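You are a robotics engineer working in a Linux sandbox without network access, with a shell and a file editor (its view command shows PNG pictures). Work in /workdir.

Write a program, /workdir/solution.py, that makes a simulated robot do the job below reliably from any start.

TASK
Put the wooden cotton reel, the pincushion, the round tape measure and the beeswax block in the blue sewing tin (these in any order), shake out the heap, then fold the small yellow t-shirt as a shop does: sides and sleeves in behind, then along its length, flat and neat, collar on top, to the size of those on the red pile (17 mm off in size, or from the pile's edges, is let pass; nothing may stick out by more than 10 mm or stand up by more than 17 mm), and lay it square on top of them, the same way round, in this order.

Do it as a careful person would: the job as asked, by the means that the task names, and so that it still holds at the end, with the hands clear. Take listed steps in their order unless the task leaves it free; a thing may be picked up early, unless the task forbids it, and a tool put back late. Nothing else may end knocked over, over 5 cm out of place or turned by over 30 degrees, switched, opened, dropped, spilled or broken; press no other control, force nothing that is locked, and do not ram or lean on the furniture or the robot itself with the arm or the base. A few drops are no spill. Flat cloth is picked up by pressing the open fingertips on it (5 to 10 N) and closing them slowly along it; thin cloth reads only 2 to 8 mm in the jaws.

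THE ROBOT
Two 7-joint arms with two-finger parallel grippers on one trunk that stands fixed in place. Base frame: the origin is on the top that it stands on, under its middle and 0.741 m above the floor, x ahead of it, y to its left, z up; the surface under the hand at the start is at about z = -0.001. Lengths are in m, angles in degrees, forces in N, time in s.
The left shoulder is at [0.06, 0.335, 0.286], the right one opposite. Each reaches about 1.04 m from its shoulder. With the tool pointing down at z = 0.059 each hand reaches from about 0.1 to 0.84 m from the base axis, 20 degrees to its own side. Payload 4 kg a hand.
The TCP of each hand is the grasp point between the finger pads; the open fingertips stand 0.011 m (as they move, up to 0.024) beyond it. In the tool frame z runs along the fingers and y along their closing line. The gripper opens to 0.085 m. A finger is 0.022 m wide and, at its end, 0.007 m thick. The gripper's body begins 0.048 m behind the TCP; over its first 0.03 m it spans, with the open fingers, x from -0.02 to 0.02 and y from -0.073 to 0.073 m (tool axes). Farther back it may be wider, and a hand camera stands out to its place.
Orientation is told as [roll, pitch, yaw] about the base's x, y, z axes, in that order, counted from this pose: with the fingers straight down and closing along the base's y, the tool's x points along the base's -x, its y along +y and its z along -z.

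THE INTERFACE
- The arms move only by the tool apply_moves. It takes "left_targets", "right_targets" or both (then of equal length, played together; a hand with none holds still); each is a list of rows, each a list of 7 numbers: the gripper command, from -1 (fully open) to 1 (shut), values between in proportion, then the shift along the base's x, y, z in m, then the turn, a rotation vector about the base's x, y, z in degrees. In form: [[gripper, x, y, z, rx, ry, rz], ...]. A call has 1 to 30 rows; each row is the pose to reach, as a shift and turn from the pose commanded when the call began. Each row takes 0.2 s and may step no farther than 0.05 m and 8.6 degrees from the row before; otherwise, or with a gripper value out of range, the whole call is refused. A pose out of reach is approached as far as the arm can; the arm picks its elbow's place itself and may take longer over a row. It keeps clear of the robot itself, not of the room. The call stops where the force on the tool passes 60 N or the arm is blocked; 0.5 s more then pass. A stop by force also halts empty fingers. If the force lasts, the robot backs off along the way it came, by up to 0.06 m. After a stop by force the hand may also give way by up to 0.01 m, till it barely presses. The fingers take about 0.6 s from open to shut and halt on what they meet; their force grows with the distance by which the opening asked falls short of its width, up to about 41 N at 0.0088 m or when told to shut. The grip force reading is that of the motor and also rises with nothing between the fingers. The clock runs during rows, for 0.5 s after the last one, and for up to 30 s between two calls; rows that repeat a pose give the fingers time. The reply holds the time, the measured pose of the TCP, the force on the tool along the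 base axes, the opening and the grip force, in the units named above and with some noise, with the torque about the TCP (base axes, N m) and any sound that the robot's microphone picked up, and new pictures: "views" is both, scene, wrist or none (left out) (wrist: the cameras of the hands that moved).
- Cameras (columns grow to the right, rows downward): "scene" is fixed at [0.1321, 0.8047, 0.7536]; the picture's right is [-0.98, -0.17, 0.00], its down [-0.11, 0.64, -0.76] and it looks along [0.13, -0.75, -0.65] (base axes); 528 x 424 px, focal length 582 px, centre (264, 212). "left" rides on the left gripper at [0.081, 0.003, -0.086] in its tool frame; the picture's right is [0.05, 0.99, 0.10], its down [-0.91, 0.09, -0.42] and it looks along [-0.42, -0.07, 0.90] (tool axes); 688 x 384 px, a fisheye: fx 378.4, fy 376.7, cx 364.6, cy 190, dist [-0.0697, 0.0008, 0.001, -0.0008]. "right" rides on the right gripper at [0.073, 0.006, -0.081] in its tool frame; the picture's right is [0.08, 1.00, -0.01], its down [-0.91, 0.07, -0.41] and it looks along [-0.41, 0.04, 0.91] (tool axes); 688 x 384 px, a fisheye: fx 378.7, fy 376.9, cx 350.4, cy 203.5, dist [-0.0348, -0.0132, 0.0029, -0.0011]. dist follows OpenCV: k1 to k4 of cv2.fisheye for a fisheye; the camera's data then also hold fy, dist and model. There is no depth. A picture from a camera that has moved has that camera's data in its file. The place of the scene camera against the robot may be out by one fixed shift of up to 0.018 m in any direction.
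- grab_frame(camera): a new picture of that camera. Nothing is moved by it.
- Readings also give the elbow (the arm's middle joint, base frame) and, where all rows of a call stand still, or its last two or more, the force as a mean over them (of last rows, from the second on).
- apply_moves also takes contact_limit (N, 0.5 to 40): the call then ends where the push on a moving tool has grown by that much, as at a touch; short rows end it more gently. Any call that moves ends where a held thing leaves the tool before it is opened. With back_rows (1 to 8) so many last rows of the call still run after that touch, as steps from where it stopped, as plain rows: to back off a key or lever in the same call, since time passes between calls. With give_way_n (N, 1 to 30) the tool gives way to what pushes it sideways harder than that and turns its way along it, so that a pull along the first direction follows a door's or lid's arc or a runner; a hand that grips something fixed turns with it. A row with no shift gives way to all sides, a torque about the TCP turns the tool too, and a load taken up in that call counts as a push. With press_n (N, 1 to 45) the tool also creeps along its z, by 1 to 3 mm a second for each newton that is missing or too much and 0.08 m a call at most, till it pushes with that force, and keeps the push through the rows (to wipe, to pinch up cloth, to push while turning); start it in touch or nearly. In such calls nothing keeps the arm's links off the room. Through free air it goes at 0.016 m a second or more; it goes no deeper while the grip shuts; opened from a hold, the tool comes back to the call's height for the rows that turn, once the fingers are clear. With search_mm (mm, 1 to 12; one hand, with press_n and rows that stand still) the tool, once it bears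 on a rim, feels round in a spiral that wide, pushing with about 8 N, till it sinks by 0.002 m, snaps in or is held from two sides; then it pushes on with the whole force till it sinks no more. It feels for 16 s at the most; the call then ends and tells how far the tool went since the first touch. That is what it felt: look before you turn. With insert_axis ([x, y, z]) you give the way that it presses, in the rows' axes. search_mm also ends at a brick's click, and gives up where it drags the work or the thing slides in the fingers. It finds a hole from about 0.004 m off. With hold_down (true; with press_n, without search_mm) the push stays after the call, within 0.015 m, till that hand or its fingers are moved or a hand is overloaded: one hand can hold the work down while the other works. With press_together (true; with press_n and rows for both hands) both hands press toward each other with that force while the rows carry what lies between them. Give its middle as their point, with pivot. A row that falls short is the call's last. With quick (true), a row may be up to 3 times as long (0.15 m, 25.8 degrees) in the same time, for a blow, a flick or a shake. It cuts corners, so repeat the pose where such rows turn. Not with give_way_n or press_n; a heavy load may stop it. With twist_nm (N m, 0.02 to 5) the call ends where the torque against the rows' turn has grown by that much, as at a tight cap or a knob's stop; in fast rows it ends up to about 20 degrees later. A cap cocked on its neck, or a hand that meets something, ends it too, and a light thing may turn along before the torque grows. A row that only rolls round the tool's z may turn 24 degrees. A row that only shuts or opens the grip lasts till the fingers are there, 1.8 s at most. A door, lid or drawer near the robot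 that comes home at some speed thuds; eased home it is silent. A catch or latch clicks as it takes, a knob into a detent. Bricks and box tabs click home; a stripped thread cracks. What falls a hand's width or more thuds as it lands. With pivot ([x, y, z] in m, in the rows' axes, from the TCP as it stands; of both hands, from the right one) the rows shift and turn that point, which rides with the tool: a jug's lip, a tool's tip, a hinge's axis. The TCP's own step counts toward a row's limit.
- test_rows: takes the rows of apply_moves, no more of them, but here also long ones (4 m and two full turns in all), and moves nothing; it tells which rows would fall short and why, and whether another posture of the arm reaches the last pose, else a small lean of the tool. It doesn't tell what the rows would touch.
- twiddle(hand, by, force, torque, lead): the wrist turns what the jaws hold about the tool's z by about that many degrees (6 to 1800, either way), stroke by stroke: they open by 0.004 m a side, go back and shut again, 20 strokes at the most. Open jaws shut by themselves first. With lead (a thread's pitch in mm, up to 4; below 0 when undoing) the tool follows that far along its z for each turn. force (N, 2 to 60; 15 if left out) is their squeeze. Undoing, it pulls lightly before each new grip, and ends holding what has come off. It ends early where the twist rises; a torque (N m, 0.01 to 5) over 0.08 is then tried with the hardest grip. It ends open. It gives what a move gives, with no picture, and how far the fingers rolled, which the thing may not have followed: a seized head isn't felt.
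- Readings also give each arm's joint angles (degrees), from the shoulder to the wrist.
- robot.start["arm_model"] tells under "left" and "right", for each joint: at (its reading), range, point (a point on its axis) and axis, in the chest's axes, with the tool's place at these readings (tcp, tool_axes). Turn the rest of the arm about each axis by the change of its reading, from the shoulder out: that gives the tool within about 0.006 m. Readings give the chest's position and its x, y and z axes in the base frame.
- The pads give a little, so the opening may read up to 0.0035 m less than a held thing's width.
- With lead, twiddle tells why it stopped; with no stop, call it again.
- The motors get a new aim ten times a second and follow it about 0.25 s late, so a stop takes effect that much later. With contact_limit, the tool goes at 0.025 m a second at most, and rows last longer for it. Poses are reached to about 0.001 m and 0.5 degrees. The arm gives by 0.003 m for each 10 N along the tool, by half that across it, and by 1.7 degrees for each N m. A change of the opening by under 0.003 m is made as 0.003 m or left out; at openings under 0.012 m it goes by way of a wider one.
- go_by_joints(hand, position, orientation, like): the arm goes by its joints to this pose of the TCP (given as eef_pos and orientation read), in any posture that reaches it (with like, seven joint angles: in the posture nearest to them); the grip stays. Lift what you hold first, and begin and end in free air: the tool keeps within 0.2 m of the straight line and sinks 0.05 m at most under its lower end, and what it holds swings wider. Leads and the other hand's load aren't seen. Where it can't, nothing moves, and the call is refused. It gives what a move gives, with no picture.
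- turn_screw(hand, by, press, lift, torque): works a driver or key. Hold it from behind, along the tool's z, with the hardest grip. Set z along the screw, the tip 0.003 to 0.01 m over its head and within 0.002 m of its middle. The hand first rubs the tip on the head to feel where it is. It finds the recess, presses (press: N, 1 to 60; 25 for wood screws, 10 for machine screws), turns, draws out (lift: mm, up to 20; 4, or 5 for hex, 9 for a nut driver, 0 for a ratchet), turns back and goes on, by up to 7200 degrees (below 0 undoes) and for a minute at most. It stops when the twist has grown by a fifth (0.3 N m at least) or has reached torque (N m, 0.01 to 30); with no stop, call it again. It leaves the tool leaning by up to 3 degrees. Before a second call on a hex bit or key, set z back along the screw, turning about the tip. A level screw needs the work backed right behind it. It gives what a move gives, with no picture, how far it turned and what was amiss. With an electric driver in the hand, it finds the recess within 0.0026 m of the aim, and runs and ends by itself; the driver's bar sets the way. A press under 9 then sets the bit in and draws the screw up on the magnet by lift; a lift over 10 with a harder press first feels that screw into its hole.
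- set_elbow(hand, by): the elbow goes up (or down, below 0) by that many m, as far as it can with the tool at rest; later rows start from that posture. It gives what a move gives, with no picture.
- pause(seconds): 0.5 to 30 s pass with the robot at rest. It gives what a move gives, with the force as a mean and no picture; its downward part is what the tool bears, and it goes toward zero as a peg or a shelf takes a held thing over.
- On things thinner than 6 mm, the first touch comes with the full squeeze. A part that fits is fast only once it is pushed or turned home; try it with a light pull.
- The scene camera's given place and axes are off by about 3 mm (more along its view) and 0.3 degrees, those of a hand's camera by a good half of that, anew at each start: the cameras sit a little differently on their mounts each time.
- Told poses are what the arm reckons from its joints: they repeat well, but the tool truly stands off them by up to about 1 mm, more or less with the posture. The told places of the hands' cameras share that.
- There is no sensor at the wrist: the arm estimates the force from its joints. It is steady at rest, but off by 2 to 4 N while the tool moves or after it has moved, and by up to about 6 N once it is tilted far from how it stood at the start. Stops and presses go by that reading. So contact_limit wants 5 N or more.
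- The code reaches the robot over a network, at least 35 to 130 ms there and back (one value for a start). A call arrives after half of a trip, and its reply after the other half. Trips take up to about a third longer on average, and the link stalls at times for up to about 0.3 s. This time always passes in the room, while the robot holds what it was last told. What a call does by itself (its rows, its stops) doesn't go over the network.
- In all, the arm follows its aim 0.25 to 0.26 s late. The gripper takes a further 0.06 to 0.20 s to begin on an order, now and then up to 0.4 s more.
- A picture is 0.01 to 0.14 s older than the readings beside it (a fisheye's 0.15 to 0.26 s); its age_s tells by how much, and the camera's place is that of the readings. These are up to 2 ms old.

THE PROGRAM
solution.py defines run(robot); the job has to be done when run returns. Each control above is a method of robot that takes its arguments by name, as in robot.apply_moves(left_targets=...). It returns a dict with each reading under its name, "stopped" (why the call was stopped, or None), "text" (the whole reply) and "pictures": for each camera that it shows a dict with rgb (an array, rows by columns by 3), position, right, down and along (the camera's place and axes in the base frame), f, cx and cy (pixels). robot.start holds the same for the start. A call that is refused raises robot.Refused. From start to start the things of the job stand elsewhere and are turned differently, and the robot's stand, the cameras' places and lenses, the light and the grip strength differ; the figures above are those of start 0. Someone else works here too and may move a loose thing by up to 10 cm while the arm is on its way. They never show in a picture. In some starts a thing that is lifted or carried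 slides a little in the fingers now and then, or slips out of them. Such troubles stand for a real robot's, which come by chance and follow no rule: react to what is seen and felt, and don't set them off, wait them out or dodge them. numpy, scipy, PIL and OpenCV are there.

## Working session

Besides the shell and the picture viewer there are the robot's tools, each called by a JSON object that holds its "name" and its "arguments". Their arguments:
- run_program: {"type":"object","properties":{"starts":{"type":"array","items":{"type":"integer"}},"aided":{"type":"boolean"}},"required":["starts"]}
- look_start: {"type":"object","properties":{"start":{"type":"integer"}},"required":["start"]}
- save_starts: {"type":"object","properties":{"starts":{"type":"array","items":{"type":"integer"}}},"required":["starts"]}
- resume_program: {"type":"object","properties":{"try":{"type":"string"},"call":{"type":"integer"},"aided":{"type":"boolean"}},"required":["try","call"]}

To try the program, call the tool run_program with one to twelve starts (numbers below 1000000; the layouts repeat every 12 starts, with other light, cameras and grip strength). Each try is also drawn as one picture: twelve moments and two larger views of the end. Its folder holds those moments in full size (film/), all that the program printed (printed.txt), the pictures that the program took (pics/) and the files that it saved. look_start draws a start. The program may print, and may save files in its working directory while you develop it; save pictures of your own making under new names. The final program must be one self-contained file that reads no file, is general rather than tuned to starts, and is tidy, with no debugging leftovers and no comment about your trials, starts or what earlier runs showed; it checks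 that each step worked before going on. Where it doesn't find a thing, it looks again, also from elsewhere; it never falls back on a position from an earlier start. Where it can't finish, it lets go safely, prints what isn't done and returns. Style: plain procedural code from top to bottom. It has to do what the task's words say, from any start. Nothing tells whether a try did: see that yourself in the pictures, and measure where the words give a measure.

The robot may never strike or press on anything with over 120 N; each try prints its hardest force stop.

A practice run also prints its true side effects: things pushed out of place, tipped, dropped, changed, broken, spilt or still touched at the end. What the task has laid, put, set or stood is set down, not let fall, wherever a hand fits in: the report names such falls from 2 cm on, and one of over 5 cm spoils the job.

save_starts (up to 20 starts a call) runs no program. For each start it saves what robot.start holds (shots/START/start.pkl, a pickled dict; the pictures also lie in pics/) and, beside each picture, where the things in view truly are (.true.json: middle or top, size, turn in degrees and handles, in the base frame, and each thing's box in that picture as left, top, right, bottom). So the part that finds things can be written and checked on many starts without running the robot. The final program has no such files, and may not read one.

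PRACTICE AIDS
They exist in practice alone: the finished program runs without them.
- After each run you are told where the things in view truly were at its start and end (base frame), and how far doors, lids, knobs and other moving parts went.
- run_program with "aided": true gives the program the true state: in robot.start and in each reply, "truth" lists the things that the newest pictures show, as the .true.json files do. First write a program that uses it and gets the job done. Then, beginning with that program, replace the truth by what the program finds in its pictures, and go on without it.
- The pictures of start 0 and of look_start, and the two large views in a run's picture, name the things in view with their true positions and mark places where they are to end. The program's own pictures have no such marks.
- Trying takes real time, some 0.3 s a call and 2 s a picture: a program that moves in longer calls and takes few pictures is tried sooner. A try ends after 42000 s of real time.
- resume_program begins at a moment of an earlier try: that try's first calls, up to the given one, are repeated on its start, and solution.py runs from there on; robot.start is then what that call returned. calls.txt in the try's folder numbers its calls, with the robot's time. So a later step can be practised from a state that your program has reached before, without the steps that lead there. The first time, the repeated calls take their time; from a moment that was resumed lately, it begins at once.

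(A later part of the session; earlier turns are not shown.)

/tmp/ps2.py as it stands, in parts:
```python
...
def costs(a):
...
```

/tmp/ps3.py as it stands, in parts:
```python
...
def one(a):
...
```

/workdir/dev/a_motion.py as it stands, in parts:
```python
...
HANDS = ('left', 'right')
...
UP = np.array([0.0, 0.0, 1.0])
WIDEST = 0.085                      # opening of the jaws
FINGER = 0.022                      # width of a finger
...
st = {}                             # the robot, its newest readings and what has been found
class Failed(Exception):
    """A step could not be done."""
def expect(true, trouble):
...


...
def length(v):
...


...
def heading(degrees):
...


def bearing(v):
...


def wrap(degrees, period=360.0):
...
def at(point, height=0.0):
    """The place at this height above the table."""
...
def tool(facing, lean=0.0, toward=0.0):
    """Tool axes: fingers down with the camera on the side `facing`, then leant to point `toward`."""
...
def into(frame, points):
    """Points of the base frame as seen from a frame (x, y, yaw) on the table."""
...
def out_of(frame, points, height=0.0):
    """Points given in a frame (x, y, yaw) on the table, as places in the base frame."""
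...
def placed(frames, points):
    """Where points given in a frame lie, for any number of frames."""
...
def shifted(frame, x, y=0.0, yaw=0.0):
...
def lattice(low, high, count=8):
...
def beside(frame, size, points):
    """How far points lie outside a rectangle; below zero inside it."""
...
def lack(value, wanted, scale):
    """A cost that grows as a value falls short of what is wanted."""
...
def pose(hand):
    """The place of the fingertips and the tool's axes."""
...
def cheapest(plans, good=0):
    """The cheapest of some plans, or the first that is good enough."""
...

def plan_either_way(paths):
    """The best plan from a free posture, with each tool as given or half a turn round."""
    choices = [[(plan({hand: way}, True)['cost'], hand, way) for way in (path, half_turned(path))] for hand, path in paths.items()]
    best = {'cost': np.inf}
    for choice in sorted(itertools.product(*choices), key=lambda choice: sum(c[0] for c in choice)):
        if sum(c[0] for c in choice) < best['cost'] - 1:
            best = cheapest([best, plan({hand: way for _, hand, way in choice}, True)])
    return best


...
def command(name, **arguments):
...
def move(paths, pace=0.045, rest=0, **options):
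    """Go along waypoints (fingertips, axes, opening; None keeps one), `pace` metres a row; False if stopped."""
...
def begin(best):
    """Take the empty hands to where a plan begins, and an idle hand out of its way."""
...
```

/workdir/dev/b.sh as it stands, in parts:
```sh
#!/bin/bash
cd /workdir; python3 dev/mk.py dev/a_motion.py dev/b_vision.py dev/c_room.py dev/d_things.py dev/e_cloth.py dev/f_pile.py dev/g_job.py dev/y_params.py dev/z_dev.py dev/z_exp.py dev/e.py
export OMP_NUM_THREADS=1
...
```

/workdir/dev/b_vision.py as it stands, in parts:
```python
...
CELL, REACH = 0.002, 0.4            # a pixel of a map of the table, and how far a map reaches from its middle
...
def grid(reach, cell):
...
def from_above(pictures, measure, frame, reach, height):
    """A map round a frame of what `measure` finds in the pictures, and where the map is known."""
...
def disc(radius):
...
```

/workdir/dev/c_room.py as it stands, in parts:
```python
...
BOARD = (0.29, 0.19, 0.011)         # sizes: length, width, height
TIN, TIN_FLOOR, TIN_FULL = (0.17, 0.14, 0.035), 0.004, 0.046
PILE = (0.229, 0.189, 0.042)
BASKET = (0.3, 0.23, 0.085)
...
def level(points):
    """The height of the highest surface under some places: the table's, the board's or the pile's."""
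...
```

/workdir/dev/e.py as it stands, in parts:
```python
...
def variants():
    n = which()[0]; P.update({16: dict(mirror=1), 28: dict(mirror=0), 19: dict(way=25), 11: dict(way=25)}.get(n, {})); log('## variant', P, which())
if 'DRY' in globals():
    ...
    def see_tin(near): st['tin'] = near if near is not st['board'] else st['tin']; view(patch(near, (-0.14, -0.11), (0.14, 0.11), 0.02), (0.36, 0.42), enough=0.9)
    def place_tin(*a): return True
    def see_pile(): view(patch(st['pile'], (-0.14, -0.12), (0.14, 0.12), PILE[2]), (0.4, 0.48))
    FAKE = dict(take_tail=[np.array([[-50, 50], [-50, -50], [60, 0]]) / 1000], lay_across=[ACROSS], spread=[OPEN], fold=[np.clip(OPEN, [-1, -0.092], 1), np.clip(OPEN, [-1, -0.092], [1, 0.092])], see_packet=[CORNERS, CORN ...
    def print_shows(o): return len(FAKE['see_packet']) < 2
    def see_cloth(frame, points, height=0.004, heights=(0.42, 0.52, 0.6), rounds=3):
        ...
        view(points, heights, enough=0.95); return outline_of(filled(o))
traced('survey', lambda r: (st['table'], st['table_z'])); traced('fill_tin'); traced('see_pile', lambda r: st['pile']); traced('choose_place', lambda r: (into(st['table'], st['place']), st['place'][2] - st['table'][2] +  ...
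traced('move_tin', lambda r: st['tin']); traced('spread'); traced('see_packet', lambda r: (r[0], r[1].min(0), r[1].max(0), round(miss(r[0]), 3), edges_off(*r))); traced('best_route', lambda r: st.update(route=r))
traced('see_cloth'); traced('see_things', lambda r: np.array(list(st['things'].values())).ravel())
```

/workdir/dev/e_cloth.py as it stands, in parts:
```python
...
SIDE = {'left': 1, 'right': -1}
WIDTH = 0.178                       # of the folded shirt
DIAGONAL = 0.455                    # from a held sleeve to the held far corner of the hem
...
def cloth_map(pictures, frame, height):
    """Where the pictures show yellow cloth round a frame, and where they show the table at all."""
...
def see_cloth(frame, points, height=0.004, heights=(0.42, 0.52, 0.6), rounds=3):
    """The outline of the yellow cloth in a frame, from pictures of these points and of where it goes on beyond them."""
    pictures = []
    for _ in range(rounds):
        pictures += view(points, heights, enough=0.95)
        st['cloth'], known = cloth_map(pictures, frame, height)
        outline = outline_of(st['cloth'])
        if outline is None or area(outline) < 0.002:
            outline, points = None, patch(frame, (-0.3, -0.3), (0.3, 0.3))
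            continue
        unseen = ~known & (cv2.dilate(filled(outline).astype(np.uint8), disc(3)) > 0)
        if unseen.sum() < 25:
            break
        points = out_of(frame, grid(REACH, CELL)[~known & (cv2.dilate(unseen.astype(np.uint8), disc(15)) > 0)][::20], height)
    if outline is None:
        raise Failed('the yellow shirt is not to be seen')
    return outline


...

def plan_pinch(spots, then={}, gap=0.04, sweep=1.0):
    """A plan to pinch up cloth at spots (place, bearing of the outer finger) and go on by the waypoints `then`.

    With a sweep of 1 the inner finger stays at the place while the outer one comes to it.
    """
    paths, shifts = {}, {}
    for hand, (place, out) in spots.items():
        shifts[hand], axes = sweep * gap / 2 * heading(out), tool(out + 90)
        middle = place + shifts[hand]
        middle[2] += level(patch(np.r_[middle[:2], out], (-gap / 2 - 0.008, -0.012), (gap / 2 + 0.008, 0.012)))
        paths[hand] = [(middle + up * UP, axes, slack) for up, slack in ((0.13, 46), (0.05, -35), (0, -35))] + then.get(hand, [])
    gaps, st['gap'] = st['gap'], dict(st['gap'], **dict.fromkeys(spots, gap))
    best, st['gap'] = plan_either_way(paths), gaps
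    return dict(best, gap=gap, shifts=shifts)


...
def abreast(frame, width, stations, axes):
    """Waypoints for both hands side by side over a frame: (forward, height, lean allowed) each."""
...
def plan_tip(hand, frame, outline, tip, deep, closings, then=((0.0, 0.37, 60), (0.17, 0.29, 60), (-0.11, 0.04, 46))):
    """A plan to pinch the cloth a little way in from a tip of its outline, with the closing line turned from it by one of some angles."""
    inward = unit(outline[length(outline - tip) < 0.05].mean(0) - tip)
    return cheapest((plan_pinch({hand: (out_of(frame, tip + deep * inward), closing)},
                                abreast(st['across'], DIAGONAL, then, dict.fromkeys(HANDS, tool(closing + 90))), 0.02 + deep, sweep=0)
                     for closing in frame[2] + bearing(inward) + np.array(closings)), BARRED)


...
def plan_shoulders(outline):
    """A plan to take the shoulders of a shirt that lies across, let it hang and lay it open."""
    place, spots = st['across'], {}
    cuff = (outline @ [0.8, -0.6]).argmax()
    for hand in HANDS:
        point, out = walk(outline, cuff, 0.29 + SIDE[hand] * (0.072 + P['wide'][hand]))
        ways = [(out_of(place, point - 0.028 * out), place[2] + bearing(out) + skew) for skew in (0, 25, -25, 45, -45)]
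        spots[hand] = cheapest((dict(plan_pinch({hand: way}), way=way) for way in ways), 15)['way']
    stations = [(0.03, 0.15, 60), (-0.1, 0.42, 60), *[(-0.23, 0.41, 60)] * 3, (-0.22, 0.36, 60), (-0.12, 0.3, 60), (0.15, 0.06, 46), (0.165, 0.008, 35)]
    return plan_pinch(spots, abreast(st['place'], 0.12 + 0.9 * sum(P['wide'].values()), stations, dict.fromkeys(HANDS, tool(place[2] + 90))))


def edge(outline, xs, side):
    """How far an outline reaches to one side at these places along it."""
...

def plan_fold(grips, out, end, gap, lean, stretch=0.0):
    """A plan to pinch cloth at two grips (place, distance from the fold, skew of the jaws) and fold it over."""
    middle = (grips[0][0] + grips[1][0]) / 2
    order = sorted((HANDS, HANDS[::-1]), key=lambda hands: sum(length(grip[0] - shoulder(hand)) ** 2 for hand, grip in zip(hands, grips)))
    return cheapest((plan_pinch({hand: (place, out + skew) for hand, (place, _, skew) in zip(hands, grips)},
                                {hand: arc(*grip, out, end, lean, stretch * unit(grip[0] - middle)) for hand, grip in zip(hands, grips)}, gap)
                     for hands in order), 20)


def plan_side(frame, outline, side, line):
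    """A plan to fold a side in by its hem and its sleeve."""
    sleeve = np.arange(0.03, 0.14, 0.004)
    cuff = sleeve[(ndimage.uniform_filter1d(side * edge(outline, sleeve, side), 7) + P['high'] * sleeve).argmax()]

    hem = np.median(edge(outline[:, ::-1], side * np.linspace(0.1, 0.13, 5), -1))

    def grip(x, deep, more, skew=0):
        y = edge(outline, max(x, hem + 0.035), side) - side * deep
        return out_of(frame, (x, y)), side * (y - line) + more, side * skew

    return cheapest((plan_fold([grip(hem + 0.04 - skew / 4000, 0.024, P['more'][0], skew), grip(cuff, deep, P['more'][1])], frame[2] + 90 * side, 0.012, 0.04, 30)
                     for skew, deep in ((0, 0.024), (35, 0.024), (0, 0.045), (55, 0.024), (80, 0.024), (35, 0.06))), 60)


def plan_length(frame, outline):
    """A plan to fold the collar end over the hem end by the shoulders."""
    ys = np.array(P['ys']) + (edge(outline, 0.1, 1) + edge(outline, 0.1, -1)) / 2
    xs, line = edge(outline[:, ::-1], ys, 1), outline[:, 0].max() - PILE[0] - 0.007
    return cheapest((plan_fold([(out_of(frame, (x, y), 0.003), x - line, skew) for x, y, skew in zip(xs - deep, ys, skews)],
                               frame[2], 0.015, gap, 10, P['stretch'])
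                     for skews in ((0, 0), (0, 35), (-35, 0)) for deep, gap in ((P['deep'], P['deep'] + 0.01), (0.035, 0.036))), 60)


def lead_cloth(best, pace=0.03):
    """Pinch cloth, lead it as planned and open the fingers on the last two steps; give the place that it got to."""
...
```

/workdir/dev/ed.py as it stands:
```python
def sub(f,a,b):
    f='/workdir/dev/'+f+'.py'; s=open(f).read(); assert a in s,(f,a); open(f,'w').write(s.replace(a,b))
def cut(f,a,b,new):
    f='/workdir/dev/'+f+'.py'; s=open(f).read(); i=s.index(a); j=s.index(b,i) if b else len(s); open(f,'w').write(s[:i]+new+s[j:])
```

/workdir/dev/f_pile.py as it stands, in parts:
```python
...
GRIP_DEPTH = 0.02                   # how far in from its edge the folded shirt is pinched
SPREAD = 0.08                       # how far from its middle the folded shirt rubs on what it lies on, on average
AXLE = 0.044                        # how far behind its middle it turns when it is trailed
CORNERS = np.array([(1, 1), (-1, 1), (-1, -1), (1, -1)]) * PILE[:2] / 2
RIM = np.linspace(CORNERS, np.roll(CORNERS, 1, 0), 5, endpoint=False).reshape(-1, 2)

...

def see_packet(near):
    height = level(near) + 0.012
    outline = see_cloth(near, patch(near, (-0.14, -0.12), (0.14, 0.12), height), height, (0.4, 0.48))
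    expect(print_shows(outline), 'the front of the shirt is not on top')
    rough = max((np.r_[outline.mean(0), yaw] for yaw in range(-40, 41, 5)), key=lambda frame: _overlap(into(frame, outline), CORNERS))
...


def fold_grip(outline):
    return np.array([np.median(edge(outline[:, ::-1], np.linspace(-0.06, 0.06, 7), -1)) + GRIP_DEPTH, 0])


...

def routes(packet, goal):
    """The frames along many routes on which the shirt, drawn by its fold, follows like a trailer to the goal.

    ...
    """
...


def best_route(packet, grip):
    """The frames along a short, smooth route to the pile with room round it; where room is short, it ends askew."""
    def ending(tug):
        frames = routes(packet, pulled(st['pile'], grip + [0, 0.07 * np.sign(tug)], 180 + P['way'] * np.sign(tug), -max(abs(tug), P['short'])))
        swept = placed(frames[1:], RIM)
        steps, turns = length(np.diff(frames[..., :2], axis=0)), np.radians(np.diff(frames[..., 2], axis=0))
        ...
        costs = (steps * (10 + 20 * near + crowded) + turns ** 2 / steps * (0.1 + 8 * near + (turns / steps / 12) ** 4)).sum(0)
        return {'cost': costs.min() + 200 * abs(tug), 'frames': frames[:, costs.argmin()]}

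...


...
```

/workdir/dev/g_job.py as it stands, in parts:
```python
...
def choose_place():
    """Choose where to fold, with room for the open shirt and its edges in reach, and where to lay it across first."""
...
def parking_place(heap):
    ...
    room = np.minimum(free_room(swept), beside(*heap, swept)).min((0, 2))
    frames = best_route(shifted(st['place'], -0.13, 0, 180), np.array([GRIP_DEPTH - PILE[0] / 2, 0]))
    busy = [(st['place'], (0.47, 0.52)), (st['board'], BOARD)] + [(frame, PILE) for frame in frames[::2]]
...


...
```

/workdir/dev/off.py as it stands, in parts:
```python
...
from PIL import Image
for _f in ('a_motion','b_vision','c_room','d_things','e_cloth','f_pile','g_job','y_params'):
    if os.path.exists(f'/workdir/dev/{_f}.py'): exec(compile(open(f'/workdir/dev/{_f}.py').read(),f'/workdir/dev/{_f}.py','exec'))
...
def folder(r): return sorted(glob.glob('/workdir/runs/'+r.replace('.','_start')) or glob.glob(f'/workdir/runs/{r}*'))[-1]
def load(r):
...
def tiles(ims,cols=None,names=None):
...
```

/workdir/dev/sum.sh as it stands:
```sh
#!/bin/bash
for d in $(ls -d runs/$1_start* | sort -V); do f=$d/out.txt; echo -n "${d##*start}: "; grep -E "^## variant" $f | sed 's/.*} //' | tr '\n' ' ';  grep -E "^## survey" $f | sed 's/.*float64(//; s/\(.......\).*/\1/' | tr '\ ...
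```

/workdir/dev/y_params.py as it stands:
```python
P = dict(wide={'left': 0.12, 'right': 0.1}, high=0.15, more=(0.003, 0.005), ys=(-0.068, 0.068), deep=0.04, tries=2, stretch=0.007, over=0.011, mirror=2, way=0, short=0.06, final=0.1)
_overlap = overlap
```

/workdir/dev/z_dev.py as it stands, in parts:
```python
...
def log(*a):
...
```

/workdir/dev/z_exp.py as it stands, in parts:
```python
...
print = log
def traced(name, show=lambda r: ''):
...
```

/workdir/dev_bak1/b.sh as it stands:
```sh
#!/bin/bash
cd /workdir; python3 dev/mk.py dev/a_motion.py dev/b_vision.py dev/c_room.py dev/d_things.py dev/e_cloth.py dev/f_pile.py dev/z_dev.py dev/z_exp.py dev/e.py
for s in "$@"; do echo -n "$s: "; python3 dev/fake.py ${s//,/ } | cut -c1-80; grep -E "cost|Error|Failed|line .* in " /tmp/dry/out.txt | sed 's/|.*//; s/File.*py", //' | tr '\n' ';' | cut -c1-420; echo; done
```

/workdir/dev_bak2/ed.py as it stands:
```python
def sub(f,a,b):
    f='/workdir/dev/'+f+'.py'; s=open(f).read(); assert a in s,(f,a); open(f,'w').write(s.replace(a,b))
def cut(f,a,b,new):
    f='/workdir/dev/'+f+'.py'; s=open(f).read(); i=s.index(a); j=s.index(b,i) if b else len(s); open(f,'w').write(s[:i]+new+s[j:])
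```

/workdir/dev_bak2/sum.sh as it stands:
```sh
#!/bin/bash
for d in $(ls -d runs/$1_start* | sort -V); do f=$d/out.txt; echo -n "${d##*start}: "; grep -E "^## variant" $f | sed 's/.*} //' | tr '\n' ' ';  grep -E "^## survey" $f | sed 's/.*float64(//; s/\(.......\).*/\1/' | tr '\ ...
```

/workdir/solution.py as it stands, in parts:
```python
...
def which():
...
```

View /workdir/pics/a.png

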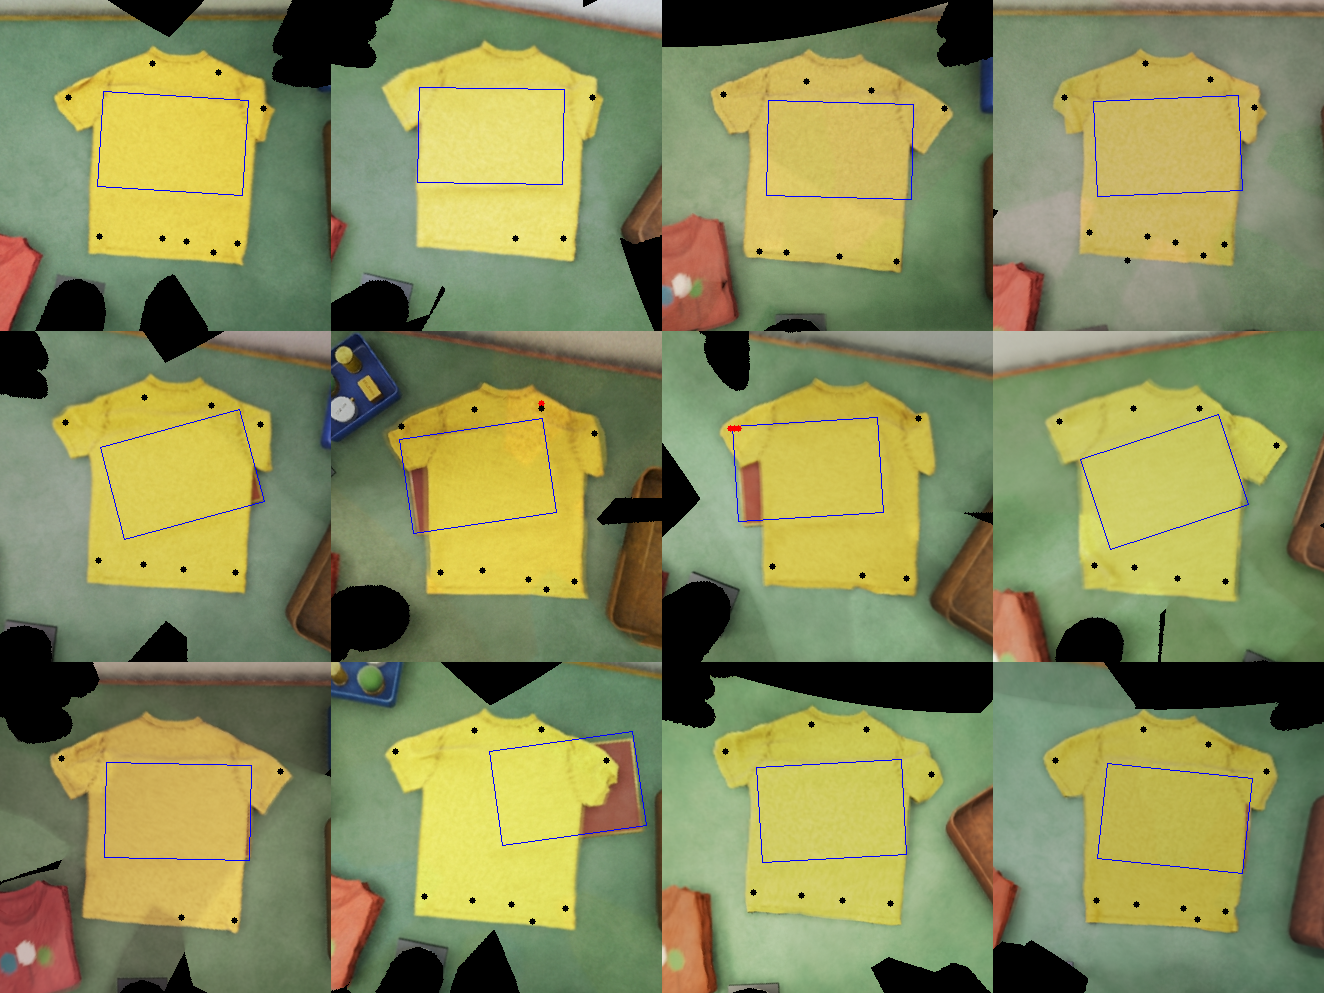

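```bash
cd /workdir; cat /tmp/b.txt; dev/sum.sh 032 400 | sed 's/cost [0-9]* [a-z_]*;//g'; cat > /tmp/q2.py <<'E'
exec(open('/workdir/dev/off.py').read())
ims=[];names=[]
for r in sys.argv[1:]:
    sh=load(r); L=open(folder(r)+'/out.txt').read().split('Starting')[1]
    for m in re.findall(r'snap#(\d+)',L)[-1:]+re.findall(r'snap#(\d+)',open(folder(r)+'/out.txt').read().split('Starting')[2])[:1]:
        ims.append(cv2.resize(sh[int(m)]['rgb'],None,fx=0.55,fy=0.55,interpolation=cv2.INTER_AREA)); names.append(r+' '+m)
tiles(ims,4,names)
E
python3 /tmp/q2.py 032.0 032.4 032.6 032.2 032.9 032.28
```

```text
0: (0, -0.001) -0.0005 ov 0.87;ov 0.94;ov 0.87;ov 0.83;ov 0.89;ov 0.87;ov 0.79;AGAIN: the folded shirt is out of shape;ov 0.0;ov 0.0;ov 0.0;AGAIN: the yellow shirt is not to be seen;ov 0.03;ov 0.0;ov 0.03; put_shirt_away;<run_path>.Failed: the shirt could not be folded;real total 2148;
2: (2, -0.007) -0.0088 ov 0.91;ov 0.93;AGAIN: a side is not folded in straight;ov 0.55;ov 0.49;ov 0.73;ov 0.69;AGAIN: the shirt is still tangled;ov 0.7;ov 0.89; put_shirt_away;<run_path>.Failed: the shirt could not be folded;real total 1602;
4: (4, -0.006) -0.0051 ov 0.9;ov 0.97;ov 0.86;ov 0.81;ov 0.83;ov 0.74;AGAIN: the folded shirt is out of shape;ov 0.0;ov 0.0;ov 0.0;AGAIN: the yellow shirt is not to be seen;ov 0.07;ov 0.02;ov 0.02; put_shirt_away;<run_path>.Failed: the shirt could not be folded;real total 2406;
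5: (5, -0.001) -0.0006 ov 0.9;ov 0.92;ov 0.89;ov 0.8;ov 0.87;ov 0.85;ov 0.86;ov 0.86;real total 2058;
6: (6, -0.009) -0.0086 ov 0.87;ov 0.95;ov 0.88;ov 0.89;ov 0.89;real total 1775;
7: (7, -0.006) -0.0056 ov 0.91;ov 0.94;ov 0.86;ov 0.88;ov 0.89;ov 0.9;AGAIN: the arms do not reach;ov 0.0;ov 0.0;ov 0.0;AGAIN: an arm has no room for its move;ov 0.0;ov 0.0;ov 0.0; put_shirt_away;<run_path>.Failed: the shirt could not be folded;real total 2192;
9: (9, -0.009) -0.0087 ov 0.85;ov 0.91;AGAIN: the fingers find no cloth;ov 0.55;ov 0.5;ov 0.71;ov 0.52;AGAIN: the shirt is still tangled;ov 0.51;ov 0.55;ov 0.38; put_shirt_away;<run_path>.Failed: the shirt could not be folded;real total 1750;
11: (11, -0.006) -0.0056 ov 0.9;ov 0.95;ov 0.91;ov 0.8;ov 0.71;AGAIN: the folded shirt is out of shape;ov 0.0;ov 0.0;ov 0.0;AGAIN: the yellow shirt is not to be seen;ov 0.13;ov 0.04;ov 0.03; put_shirt_away;<run_path>.Failed: the shirt could not be folded;real total 2308;
16: (16, -0.01) -0.0096 ov 0.61;AGAIN: the shirt is still tangled;ov 0.61;ov 0.64;ov 0.64;ov 0.35;AGAIN: the shirt is still tangled;ov 0.35;ov 0.47;ov 0.32; put_shirt_away;<run_path>.Failed: the shirt could not be folded;real total 1859;
19: (19, -0.009) -0.0091  fill_tin; put_in_tin; begin; begin; arrive; go_to_posture;<run_path>.Failed: the left arm was stopped on its way;real total 124;
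28: (28, -0.001) -0.0010 ov 0.88;ov 0.96;AGAIN: the fingers find no cloth;ov 0.47;ov 0.39;ov 0.73;ov 0.72;AGAIN: the shirt is still tangled;ov 0.72;ov 0.85; put_shirt_away;<run_path>.Failed: the shirt could not be folded;real total 1850;
31: (31, -0.001) -0.0014 ov 0.9;ov 0.95;ov 0.83;ov 0.77;AGAIN: the folded shirt is out of shape;ov 0.0;ov 0.0;ov 0.0;AGAIN: the fingers find no cloth;ov 0.0;ov 0.0;ov 0.0; put_shirt_away;<run_path>.Failed: the shirt could not be folded;real total 2136;Traceback (most recent call last):
  File "/tmp/q2.py", line 4, in <module>
    sh=load(r); L=open(folder(r)+'/out.txt').read().split('Starting')[1]
                  ~~~~~~~~~~~~~~~~~~~~~~~~~~~~~~~~~~~~~~~~~~~~~~~~~~~^^^
IndexError: list index out of range
```

```bash
cd /workdir; python3 /tmp/q2.py 032.0 032.4 032.11 032.16; sleep 150; cat /tmp/b.txt
```

```text
19:  t 387.5 
103:  t 391.3 
115:  t 402.1 
107:  t 438.1 
31:  t 441.5 
23:  t 409.7 
```

View /workdir/pics/a.png

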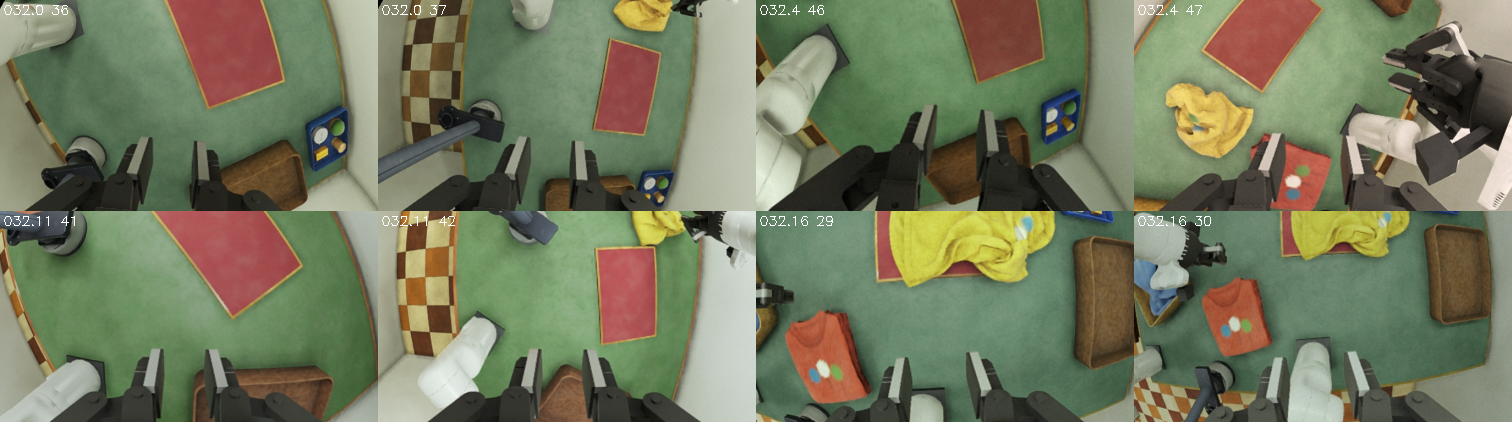

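```bash
cd /workdir; cp -r dev /tmp/dev_bak_038; python3 - <<'E'
import sys; sys.path.insert(0,'dev')
from ed import *
sub('f_pile',"SPREAD = 0.08                       # how far from its middle the folded shirt rubs on what it lies on, on average\n","PRESS_DEPTH = 0.036                 # and how far in it is pressed to be slid\n")
sub('f_pile',"CORNERS = np.array([(1, 1), (-1, 1), (-1, -1), (1, -1)]) * PILE[:2] / 2\n","BODY = (0.2, 0.176)                 # a folded shirt without its collar\nCORNERS = np.array([(1, 1), (-1, 1), (-1, -1), (1, -1)]) * PILE[:2] / 2\n")
sub('f_pile',"def see_packet(near):",'''def off_body(frame, points):
    return beside(shifted(frame, -0.009), BODY, points)


def follow_pile():
    """Correct the frame of the pile's top shirt by what the newest pictures show of it beside the yellow one."""
    red, known = from_above(st['pictures'], redness, st['pile'], 0.2, 0.036)
    yellow = from_above(st['pictures'], yellowness, st['pile'], 0.2, 0.036)[0] > 0.22
    votes = np.where(red > 0.6, 1, -1) * (known & ~ndimage.binary_dilation(yellow, disc(3)) & (grid(0.2, CELL)[..., 0] < 0.06))
    shifts = np.array([np.insert(grid(0.05, CELL), 2, yaw, axis=2) for yaw in range(-12, 13)])
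    bodies = [off_body(np.array([0, 0, yaw]), grid(0.15, CELL)) < 0 for yaw in shifts[:, 0, 0, 2]]
    scores = [cv2.matchTemplate(votes.astype(np.float32), body.astype(np.float32), cv2.TM_CCORR) for body in bodies]
    st['pile'][:] = shifted(st['pile'], *shifts.reshape(-1, 3)[(scores - length(shifts * [1500, 1500, 3])).argmax()])


def see_packet(near):''')
cut('f_pile',"def fold_grip(outline):","def routes(packet, goal):",'''def fold_edge(outline):
    return np.median(edge(outline[:, ::-1], np.linspace(-0.06, 0.06, 7), -1))


''')
cut('f_pile',"def best_route(packet, grip):","        swept = placed(frames[1:], RIM)",'''def best_route(packet):
    """The frames along a short, smooth route with room round it that brings the fold onto the pile; where room is short, askew."""
    def ending(askew):
        fold = shifted(st['pile'], max(P['short'], abs(askew) / 400) - PILE[0] / 2, -askew / 2000, askew)
        frames = routes(packet, shifted(fold, PILE[0] / 2))
''')
cut('f_pile',"        return {'cost': costs.min() + 200",None,'''        return {'cost': costs.min() + 2 * abs(askew), 'frames': frames[:, costs.argmin()]}

    return cheapest(map(ending, (0, 15, -15, 30, -30, 45, -45, 60, -60)), 120)['frames']


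def plan_transfer(packet, outline):
    """A plan to drag the folded shirt low along the best route, lifting its fold only over the pile's edge."""
    frames, grip = best_route(packet), np.array([(fold_edge(outline) + GRIP_DEPTH, 0)])
    places = placed(frames, grip)[:, 0]
    run = np.cumsum(length(np.diff(places, axis=0, prepend=places[:1])))
    fold = beside(st['pile'], PILE, placed(frames, grip + np.outer((-0.08, 0, 0.08), (0, 1))))
    first, rim = (run[off > -0.005].max(initial=0) for off in (fold.min(1), fold[:, 1]))
    nodes = np.linspace(0, run[-1], 2 + int(run[-1] / 0.04))
    heights = np.interp(nodes, [first - 0.12, first - 0.035, min(rim + 0.015, run[-1] - 0.05), run[-1]], [0.035, 0.1, 0.1, PILE[2] + 0.02])
    frames = np.column_stack([np.interp(nodes, run, column) for column in frames.T])
    places, outs = placed(frames, grip)[:, 0], frames[:, 2] + 180
    path = [(at(place, height), tool(angle + 90), 58) for place, height, angle in zip(places, heights, outs)]
    end, axes, _ = path.pop()
    path += [(end + far * heading(outs[-1]) + up * UP, axes, 35) for far, up in ((0, 0), (0, -0.008), (0.035, 0.004), (0.035, 0.1))]
    best = cheapest(plan_pinch({hand: (at(places[0], 0.004), outs[0])}, {hand: path[1:]}, 2 * GRIP_DEPTH) for hand in HANDS)
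    return dict(best, frames=frames, grips=places)


def sliding_spot(frames, outline):
    """Where by the fold to press so that both open fingers stay over the pile in all these frames, and how far within it."""
    spots = np.c_[np.full(15, fold_edge(outline) + PRESS_DEPTH), np.linspace(-0.035, 0.035, 15)]
    within = np.min([-off_body(st['pile'], placed(frames, spots + [0, side * 0.046])) for side in (-1, 1)], (0, 1))
    best = (lack(within, 0.015, 0.002) + 50 * np.abs(spots[:, 1] - (frames[-1, 2] - frames[0, 2]) / 600)).argmin()
    return spots[best], within[best]


def slide(frames, spot):
    """Press the open fingertips on a spot of the folded shirt and slide it through these frames."""
    (start, first), (end, last) = ((out_of(frame, spot, PILE[2] + 0.002), tool(frame[2])) for frame in frames[[0, -1]])
    path = [(start + 0.09 * UP, first, 35), (start + 0.04 * UP, first, -25), (start, first, -25), (end, last, -25), (end + 0.09 * UP, last, 35)]
    best = cheapest(plan_either_way({hand: path}, WIDEST) for hand in HANDS)
    begin(best)
    (hand, path), = best['path'].items()
    move({hand: [(*path[0], WIDEST), path[1], path[2]]})
    rows = [[-1, *(out_of(frame, spot) - at(start)), 0, 0, frame[2] - frames[0, 2]] for frame in frames]
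    command('apply_moves', **{hand + '_targets': rows[:1] * 4 + rows + rows[-1:] * 2}, press_n=P['push'])
    with contextlib.suppress(Failed):
        move({hand: [(pose(hand)[0] + 0.02 * UP,)]})
    move({hand: path[-1:]})


def push_back(home):
    """Push the pile's top shirt, with what lies on it, by its fold back to where it lay."""
    drawn, edge_x = into(home, st['pile'])[0], -(PILE[0] + FINGER) / 2
    path = [(out_of(home, (edge_x + x, 0), up), tool(home[2]), slack)
            for x, up, slack in ((drawn - 0.015, 0.12, 35), (drawn - 0.015, 0.018, -16), (0, 0.018, -16), (-0.015, 0.03, -16), (-0.015, 0.12, 35))]
    best = cheapest(plan_either_way({hand: path}, WIDEST) for hand in HANDS)
    begin(best)
    (hand, path), = best['path'].items()
    move({hand: [(*path[0], WIDEST), path[1]]})
    move({hand: path[2:]}, 0.008)
    st['pile'][:] = shifted(st['pile'], -drawn)


def edges_off(packet, outline):
    """How far each of the folded shirt's four edges lies out beyond the pile's."""
    points = into(st['pile'], out_of(packet, outline))
    return np.r_[points.max(0), -points.min(0)] - np.tile(PILE[:2], 2) / 2


def lay_on_pile(packet, outline):
    """Draw the folded shirt's fold onto the pile, then slide the shirt square by smaller and smaller steps."""
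    see_pile()
    for attempt in range(10):
        off, swing = into(st['pile'], packet), wrap(st['pile'][2] - packet[2])
        miss = length(off) + abs(swing) / 500
        if miss < 0.008 + 0.001 * attempt:
            break
        goal = shifted(st['pile'], np.clip(off[0] - 0.01, 0, 0.025) if miss > 0.05 else 0)
        frames = np.linspace(packet, np.r_[goal[:2], packet[2] + swing], int(np.clip(miss / 0.005, 5, 24)))
        spot, within = sliding_spot(frames, outline)
        if within < 0.004 and off[0] > 0.05 or beside(st['pile'], PILE, packet) > 0.1:
            best = plan_transfer(packet, outline)
            frames = best['frames'][:length(best['grips'] - lead_cloth(best, 0.025)[:2]).argmin() + 1]
        elif off[0] < 0.045 and into(st['pile home'], st['pile'])[0] < -0.009 and attempt < 5:
            with contextlib.suppress(Failed):
                push_back(st['pile home'])
        else:
            slide(frames, spot)
        packet, outline = see_packet(frames[-1])
        follow_pile()
    expect(np.abs(edges_off(packet, outline)).max() < P['final'], 'the shirt does not lie square on the pile')
''')
sub('e_cloth',"        st['cloth'], known = cloth_map(pictures, frame, height)\n","        st['pictures'], (st['cloth'], known) = pictures, cloth_map(pictures, frame, height)\n")
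sub('e_cloth','''    gaps, st['gap'] = st['gap'], dict(st['gap'], **dict.fromkeys(spots, gap))
    best, st['gap'] = plan_either_way(paths), gaps
    return dict(best, gap=gap, shifts=shifts)
''',"    return dict(plan_either_way(paths, gap), gap=gap, shifts=shifts)\n")
sub('a_motion','''def plan_either_way(paths):
    """The best plan from a free posture, with each tool as given or half a turn round."""
''','''def plan_either_way(paths, gap):
    """The best plan from a free posture for jaws open this wide, with each tool as given or half a turn round."""
    gaps, st['gap'] = st['gap'], dict(st['gap'], **dict.fromkeys(paths, gap))
''')
sub('a_motion',"for _, hand, way in choice}, True)])\n    return best","for _, hand, way in choice}, True)])\n    st['gap'] = gaps\n    return best")
sub('g_job',"best_route(shifted(st['place'], -0.13, 0, 180), np.array([GRIP_DEPTH - PILE[0] / 2, 0]))","best_route(shifted(st['place'], -0.13, 0, 180))")
sub('g_job',"    see_pile()\n    choose_place()","    see_pile()\n    st['pile home'] = st['pile'].copy()\n    choose_place()")
sub('c_room',"PILE = (0.229, 0.189, 0.042)","PILE = (0.223, 0.184, 0.042)")
sub('e_cloth',"WIDTH = 0.178 ","WIDTH = 0.175 ")
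E
grep -n "plan_either_way\|st\['gap'\]" dev/d_things.py; sed -n '/^def plan_lift/,/^def take_over/p' dev/d_things.py
```

```text
67:    return cheapest([plan_either_way({hand: path}) for hand in HANDS])
def plan_lift(start, end, closings, lift):
    """A plan to go down to one place and over to another, with the closing line's bearing at each."""
    first, second = (tool(closing + 90) for closing in closings)
    top = max(start[2], end[2]) + lift
    path = [(start + 0.145 * UP, first, 16), (start + 0.06 * UP, first, 8), (start, first, 0), (np.r_[start[:2], top], first, 0),
            (np.r_[end[:2], top], second, 0), (end, second, 0)]
    return cheapest([plan_either_way({hand: path}) for hand in HANDS])


def take_over(best, gap, least):
```

```bash
cd /workdir; python3 - <<'E'
import sys; sys.path.insert(0,'dev')
from ed import *
sub('d_things',"plan_either_way({hand: path})","plan_either_way({hand: path}, st['gap'][hand])")
sub('g_job',"    st['pile home'] = st['pile'].copy()\n","")
sub('f_pile',"st['pile home']","home")
sub('f_pile',"    see_pile()\n    for attempt","    see_pile()\n    home = st['pile'].copy()\n    for attempt")
sub('e_cloth',"def plan_pinch(spots,",'''def footing(place, out, cloth, inner=0.0, outer=0.04):
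    """The nearest place on the cloth from which the fingers, so far in and out of it, stand on one level."""
    shifts = lattice((-0.036, -0.036), (0.036, 0.036), 19)
    under = placed(np.insert(place[:2] + shifts, 2, out, axis=1), lattice((-inner - 0.011, -0.015), (outer + 0.011, 0.015)))
    steps = sum(np.ptp(np.sign(beside(st[name], size, under)), axis=1) for name, size in (('board', BOARD), ('pile', PILE)))
    depths = np.array([cv2.pointPolygonTest(cloth[:, :2].astype(np.float32), point, True) for point in place[:2] + shifts])
    return place + np.r_[shifts[(length(shifts) + 0.1 * steps + (depths < min(0.016, depths[len(depths) // 2]))).argmin()], 0]


def plan_pinch(spots,''')
sub('e_cloth','''    return cheapest((plan_pinch({hand: (out_of(frame, tip + deep * inward), closing)},
                                abreast(st['across'], DIAGONAL, then, dict.fromkeys(HANDS, tool(closing + 90))), 0.02 + deep, sweep=0)
''','''    place, cloth, gap = out_of(frame, tip + deep * inward), out_of(frame, outline), 0.02 + deep
    return cheapest((plan_pinch({hand: (footing(place, closing, cloth, gap / 2, gap / 2), closing)},
                                abreast(st['across'], DIAGONAL, then, dict.fromkeys(HANDS, tool(closing + 90))), gap, sweep=0)
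''')
sub('e_cloth','''        ways = [(out_of(place, point - 0.028 * out), place[2] + bearing(out) + skew) for skew in (0, 25, -25, 45, -45)]
''','''        ways = [(footing(out_of(place, point - 0.028 * out), way, out_of(place, outline)), way)
                for way in place[2] + bearing(out) + np.array([0, 25, -25, 45, -45])]
''')
sub('e_cloth',"abreast(st['place'], 0.12 + 0.9","abreast(shifted(st['place'], 0, 0.01), 0.12 + 0.9")
sub('e_cloth','''def plan_fold(grips, out, end, gap, lean, stretch=0.0):
    """A plan to pinch cloth at two grips (place, distance from the fold, skew of the jaws) and fold it over."""
''','''def plan_fold(cloth, grips, out, end, gap, lean, stretch=0.0):
    """A plan to pinch cloth at two grips (place, distance from the fold, skew of the jaws) and fold it over."""
    places = [footing(place, out + skew, cloth, outer=gap) for place, _, skew in grips]
    grips = [(place, reach + (place - wanted) @ heading(out), skew) for place, (wanted, reach, skew) in zip(places, grips)]
''')
sub('e_cloth',"plan_fold([grip(hem","plan_fold(out_of(frame, outline), [grip(hem")
sub('e_cloth',"plan_fold([(out_of(frame, (x, y), 0.003)","plan_fold(out_of(frame, outline), [(out_of(frame, (x, y), 0.003)")
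sub('y_params',"over=0.011, mirror=2, way=0,","push=8, mirror=0,")
sub('y_params',"tries=2","tries=3")
sub('e',"{16: dict(mirror=1), 28: dict(mirror=0), 19: dict(way=25), 11: dict(way=25)}","{16: dict(mirror=1), 28: dict(mirror=2), 0: dict(short=0.13), 2: dict(short=0.13), 4: dict(short=0.13), 9: dict(short=0.13), 3: dict(short=0.13)}")
sub('e',"    def place_tin(*a): return True\n","    def place_tin(*a): return True\n    def follow_pile(): st['pile'][:] = shifted(st['pile'], -0.02 * (len(FAKE['see_packet']) == 1))\n")
sub('e',"see_packet=[CORNERS, CORNERS + [0, 0.012]]","see_packet=[CORNERS, CORNERS + [0, 0.012], CORNERS]")
sub('e',"len(FAKE['see_packet']) < 2","len(FAKE['see_packet']) < 3")
sub('e',"lambda r: (r[0], r[1].min(0), r[1].max(0), round(miss(r[0]), 3), edges_off(*r)))","lambda r: (into(st['pile'], r[0]), round(wrap(r[0][2] - st['pile'][2])), np.ptp(r[1], axis=0), edges_off(*r))); traced('follow_pile', lambda r: st['pile']); traced('push_back'); traced('slide'); traced('sliding_spot', lambda r: r)")
E
dev/b.sh 0 1 2 3 4 5 6 7 8 9 10 11; for n in 0 1 2 3 4 5 6 7 8 9 10 11; do echo -n "$n: "; grep -E "^## (see_packet|sliding|push|slide)" /tmp/dry$n/out.txt | sed 's/## //; s/call [0-9]*//; s/array//g; s/np.float64//; s/, (\[0.2.*//; s/  */ /g; s/\(\.[0-9][0-9][0-9]\)[0-9]*/\1/g; s/[()]//g; s/see_packet/P/; s/sliding_spot/S/' | head -7 | tr '\n' ';' | cut -c1-200; echo; done
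```

```text
0:  t 319.8 cost 2035 lay_on_pile;

1:  t 318.9 cost 2037 lay_on_pile;

2:  t 350.5 cost 2038 lay_on_pile;

3:  t 331.3 cost 3107 lay_on_pile;

4:  t 357.9 cost 2031 lay_on_pile;

5:  t 324.1 cost 79 lay_on_pile;cost 2047 lay_on_pile;

6:  t 293.3 cost 3088 lay_on_pile;

7:  t 447.9 cost 2031 lay_on_pile;

8:  t 313.3 cost 2058 lay_on_pile;

9:  t 335.5 cost 57 lay_on_pile;Starting again with the shirt: the left arm does not reach;Starting again with the shirt: an arm has no room for its move;Starting again with the shirt: an arm has no room for its move; run; main; job; put_shirt_away;Failed: the shirt could not be folded;

10:  t 318.1 cost 3055 lay_on_pile;

11:  t 384.5 cost 2031 lay_on_pile;

0: P [ 0.221, -0.291], -161;S [-0.076, -0.035], -0.278;P [0.13 , 0.012], 0;S [-0.076, 0. ], 0.016;slide ;P [0.025, 0. ], 0;S [-0.076, 0. ], 0.032;

1: P [ 0.181, -0.307], -162;S [-0.076, -0.035], -0.263;P [ 0.059, -0.01 ], -15;S [-0.076, 0.02 ], 0.014;slide ;P [0.025, 0. ], 0;S [-0.076, 0. ], 0.033;

2: P [ 0.176, -0.384], -161;S [-0.076, -0.035], -0.325;P [0.13 , 0.012], 0;S [-0.076, 0. ], 0.016;slide ;P [0.025, 0. ], 0;S [-0.076, 0. ], 0.032;

3: P [ 0.053, -0.34 ], 171;S [-0.076, -0.035], -0.277;P [ 0.129, -0.01 ], -15;S [-0.076, -0.03 ], 0.010;slide ;P [0.025, 0. ], 0;S [-0.076, 0. ], 0.032;

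4: P [ 0.051, -0.279], 178;S [-0.076, -0.035], -0.208;P [0.13 , 0.012], 0;S [-0.076, 0. ], 0.017;slide ;P [0.025, 0. ], 0;S [-0.076, 0. ], 0.032;

5: P [ 0.189, -0.328], -177;S [-0.076, -0.035], -0.301;P [0.06 , 0.012], 0;S [-0.076, 0. ], 0.030;slide ;P [0.025, 0. ], 0;S [-0.076, 0. ], 0.032;

6: P [ 0.053, -0.446], -180;S [-0.076, -0.035], -0.370;P [ 0.066, -0.03 ], -30;S [-0.076, 0.025], 0.014;slide ;P [ 0.025, -0. ], 0;S [-0.076, 0. ], 0.032;

7: P [ 0.08 , -0.415], -179;S [-0.076, -0.035], -0.343;P [ 0.088, -0.048], -45;S [-0.076, -0.015], 0.014;slide ;P [0.025, 0. ], 0;S [-0.076, 0. ], 0.032;

8: P [ 0.165, -0.323], -159;S [-0.076, -0.035], -0.263;P [0.06 , 0.012], 0;S [-0.076, 0. ], 0.030;slide ;P [0.025, 0. ], 0;S [-0.076, 0. ], 0.032;

9: P [ 0.162, -0.413], -172;S [-0.076, -0.035], -0.357;P [0.13 , 0.012], 0;S [-0.076, 0. ], 0.016;

10: P [ 0.141, -0.371], -167;S [-0.076, -0.035], -0.304;P [0.06 , 0.012], 0;S [-0.076, 0. ], 0.030;slide ;P [0.025, 0. ], 0;S [-0.076, 0. ], 0.032;

11: P [ 0.058, -0.358], 160;S [-0.076, -0.035], -0.308;P [ 0.088, -0.048], -45;S [-0.076, -0.015], 0.014;slide ;P [0.025, 0. ], 0;S [-0.076, 0. ], 0.033;
```

```bash
cd /workdir; grep -B16 -m1 "^Starting" /tmp/dry9/out.txt | sed 's/gap.*q//; s/  */ /g' | cut -c1-170; cat > /tmp/q.py <<'E'
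exec(open('/workdir/dev/off.py').read())
_c=cheapest
def cheapest(ps,good=0):
    ps=list(ps); print([round(p['cost']) for p in ps]); return _c(ps,good)
for n in (0,1,3,6,9,7,11):
    s=pickle.load(open(f'/tmp/dry{n}/st.pkl','rb')); s['boxes'].pop('tin',None); st.update(s); st['pile'][:]=pickle.load(open('/workdir/dev/seen.pkl','rb'))[n]['pile']; print(n,end=' '); best_route(shifted(st['place'], -0.13, 0, 180))
E
python3 /tmp/q.py
```

```text
## see_cloth call 105 
## overlap 1.0
## see_packet call 105 (array([0.13 , 0.012]), 0, array([0.224, 0.184]), array([ 0.131, 0.012, -0.13 , -0.012]))
## follow_pile call 105 [-0.037 0.497 13.164]
## sliding_spot call 105 (array([-0.076, 0. ]), np.float64(0.016999999999999835))
cost 57 lay_on_pile
why l0/6 s 1000 room 0.097 other 0.524 joint 11 miss 0.003 [ -82 10 0 134 13 50 -121] [0.032 0.525 0.128]
why l1/6 s 1003 room 0.048 other 0.524 joint 5 miss 0.005 [ -64 22 1 140 32 38 -157] [0.032 0.525 0.08 ]
why l2/6 s 1009 room 0.008 other 0.524 joint 3 miss 0.005 [ -61 30 4 142 38 29 -165] [0.032 0.525 0.04 ]
why l3/6 s 9 room 0.008 other 0.524 joint 3 miss 0.001 [-141 27 -27 142 25 23 -101] [-0.027 0.505 0.036]
why l4/6 s 8 room 0.010 other 0.524 joint 3 miss 0.002 [-169 28 -33 142 25 20 -79] [-0.087 0.485 0.037]
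[106] go_by 0s t 272.3 +4.0 | r [0.176 0.202 0.345] lean 10 [81, 24, 7, 65, -5, 81, -40]
[107] go_by 0s t 276.3 +4.0 | r [0.06 0.12 0.291] lean 0 [90, 20, 0, 81, 0, 79, -39]
[108] go_by 0s t 280.3 +4.0 | l [0.032 0.525 0.125] lean 16 [-82, 10, 0, 134, 13, 50, -121]
[109] apply 0s t 281.8 +1.5 | l [0.032 0.525 0.04 ] lean 25 [-62, 29, 4, 142, 38, 30, -164]
[110] apply 0s t 288.5 +6.7 | l [-0.087 0.485 0.04 ] lean 25 [-66, 32, 39, 155, 85, 6, -178]
Starting again with the shirt: the left arm does not reach
0 [25, 72, 60, 242, 130, 1221, 188, 2726, 366]
1 [127, 896, 54, 3373, 103, 8209, 130, 8917, 158]
3 [153, 522, 69, 4185, 88, 8949, 116, 12685, 167]
6 [334, 1656, 126, 5131, 85, 6176, 108, 5570, 140]
9 [22, 272, 56, 2145, 206, 5703, 584, 9873, 1147]
7 [1022, 1412, 966, 2979, 193, 6181, 122, 9550, 143]
11 [1106, 1381, 1614, 3255, 494, 5228, 164, 8297, 193]
```

```bash
cd /workdir; python3 - <<'E'
import sys; sys.path.insert(0,'dev')
from ed import *
cut('f_pile',"def slide(frames, spot):","    rows = [[-1,",'''def lower_open(start, end):
    """Lower an open hand to a frame (x, y, yaw, height) from which it can go on to another; give the hand and its further waypoints."""
    def planned(lean, hand):
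        path = [(at(frame, frame[3] + up), tool(frame[2], lean, frame[2]), slack)
                for frame, up, slack in ((start, 0.1, 16), (start, 0.04, 0), (start, 0, 0), (end, 0, 0), (end, 0.1, 16))]
        best = plan_either_way({hand: path}, WIDEST)
        return dict(best, cost=best['cost'] + abs(lean) / 2)

    best = cheapest(itertools.starmap(planned, itertools.product((0, 15, -15, 28, -28, 40, -40), HANDS)), 25)
    begin(best)
    (hand, path), = best['path'].items()
    move({hand: [(*path[0], WIDEST), path[1], path[2]]})
    return hand, path[3:]


def slide(frames, spot):
    """Press the open fingertips on a spot of the folded shirt and slide it through these frames."""
    start, end = (np.r_[out_of(frame, spot)[:2], frame[2], PILE[2] + 0.002] for frame in frames[[0, -1]])
    hand, path = lower_open(start, end)
''')
cut('f_pile',"    drawn, edge_x = into(home","    st['pile'][:] = shifted(st['pile'], -drawn)",'''    drawn, behind = into(home, st['pile'])[0], shifted(home, -(PILE[0] + FINGER) / 2)
    box = st['boxes'].pop('pile')
    try:
        hand, path = lower_open(np.r_[shifted(behind, drawn - 0.02), 0.022], np.r_[behind, 0.022])
        move({hand: path[:-1]}, 0.008)
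        move({hand: [(tip - 0.015 * heading(home[2]), axes) for tip, axes in path[-2:]]})
    finally:
        st['boxes']['pile'] = box
''')
E
dev/b.sh 0 1 2 3 4 5 6 7 8 9 10 11; for n in 0 1 2 3 4 5 6 7 8 9 10 11; do echo -n "$n: "; grep -E -B3 "^## (push|slide)" /tmp/dry$n/out.txt | grep -oE "\| [lr]|lean [0-9]+|push|slide" | tr -d '|' | sed 's/lean//' | tr -d '\n'; echo; done
```

```text
0:  t 334.6 cost 43 g;

1:  t 332.8 
2:  t 368.4 cost 41 g;

3:  t 341.4 
4:  t 368.0 
5:  t 329.6 
6:  t 307.4 
7:  t 451.9 
8:  t 335.4 
9:  t 351.8 cost 42 g;

10:  t 331.8 
11:  t 410.4 
0:  l 40 l 40 l 40slide l 15 l 15 l 15push
1:  l 15 l 15 l 15slide l 15 l 15 l 15push
2:  l 40 l 40 l 40slide l 15 l 15 l 15push
3:  l 28 l 28 l 28slide l 40 l 40 l 40push
4:  l 0 l 0 l 0slide l 0 l 0 l 0push
5:  l 28 l 28 l 33slide l 28 l 28 l 28push
6:  l 28 l 28 l 28slide l 40 l 44 l 44push
7:  r 28 r 28 r 28slide
8:  r 15 r 15 r 22slide r 40 r 40 r 40push
9:  l 40 l 40 l 40slide l 15 l 15 l 15push
10:  l 28 l 28 l 28slide l 28 l 28 l 29push
11:  r 15 r 15 r 15slide l 0 l 0 l 0push
```

```bash
cd /workdir; python3 - <<'E'
import sys; sys.path.insert(0,'dev')
from ed import *
sub('f_pile',"0.022], np.r_[behind, 0.022]","0.029], np.r_[behind, 0.029]")
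sub('y_params',"tries=3","tries=6")
sub('e',"traced('survey',","""_lay = lay_on_pile
def lay_on_pile(*a):
    _lay(*a); log('## laid')
    if which()[0] in (1, 5, 6, 11) and not P.get('forced') and 'DRY' not in globals(): P['forced'] = 1; raise Failed('forced')
traced('survey',""")
E
cp dev/e.py dev/e_main.py; dev/b.sh 16 19
```

```text
16:  t 330.6 
19:  t 438.8 cost 1048 g;Starting again with the shirt: the arms do not reach;Starting again with the shirt: the shirt is still tangled;Starting again with the shirt: the shirt is still tangled;Starting again with the shirt: the shirt is still tangled;Starting again with the shirt: the shirt is still tangled;Starting again with the shirt: the shirt is still tangled; run; main; job; put_shirt_away;Failed: the shirt could not be fo
```

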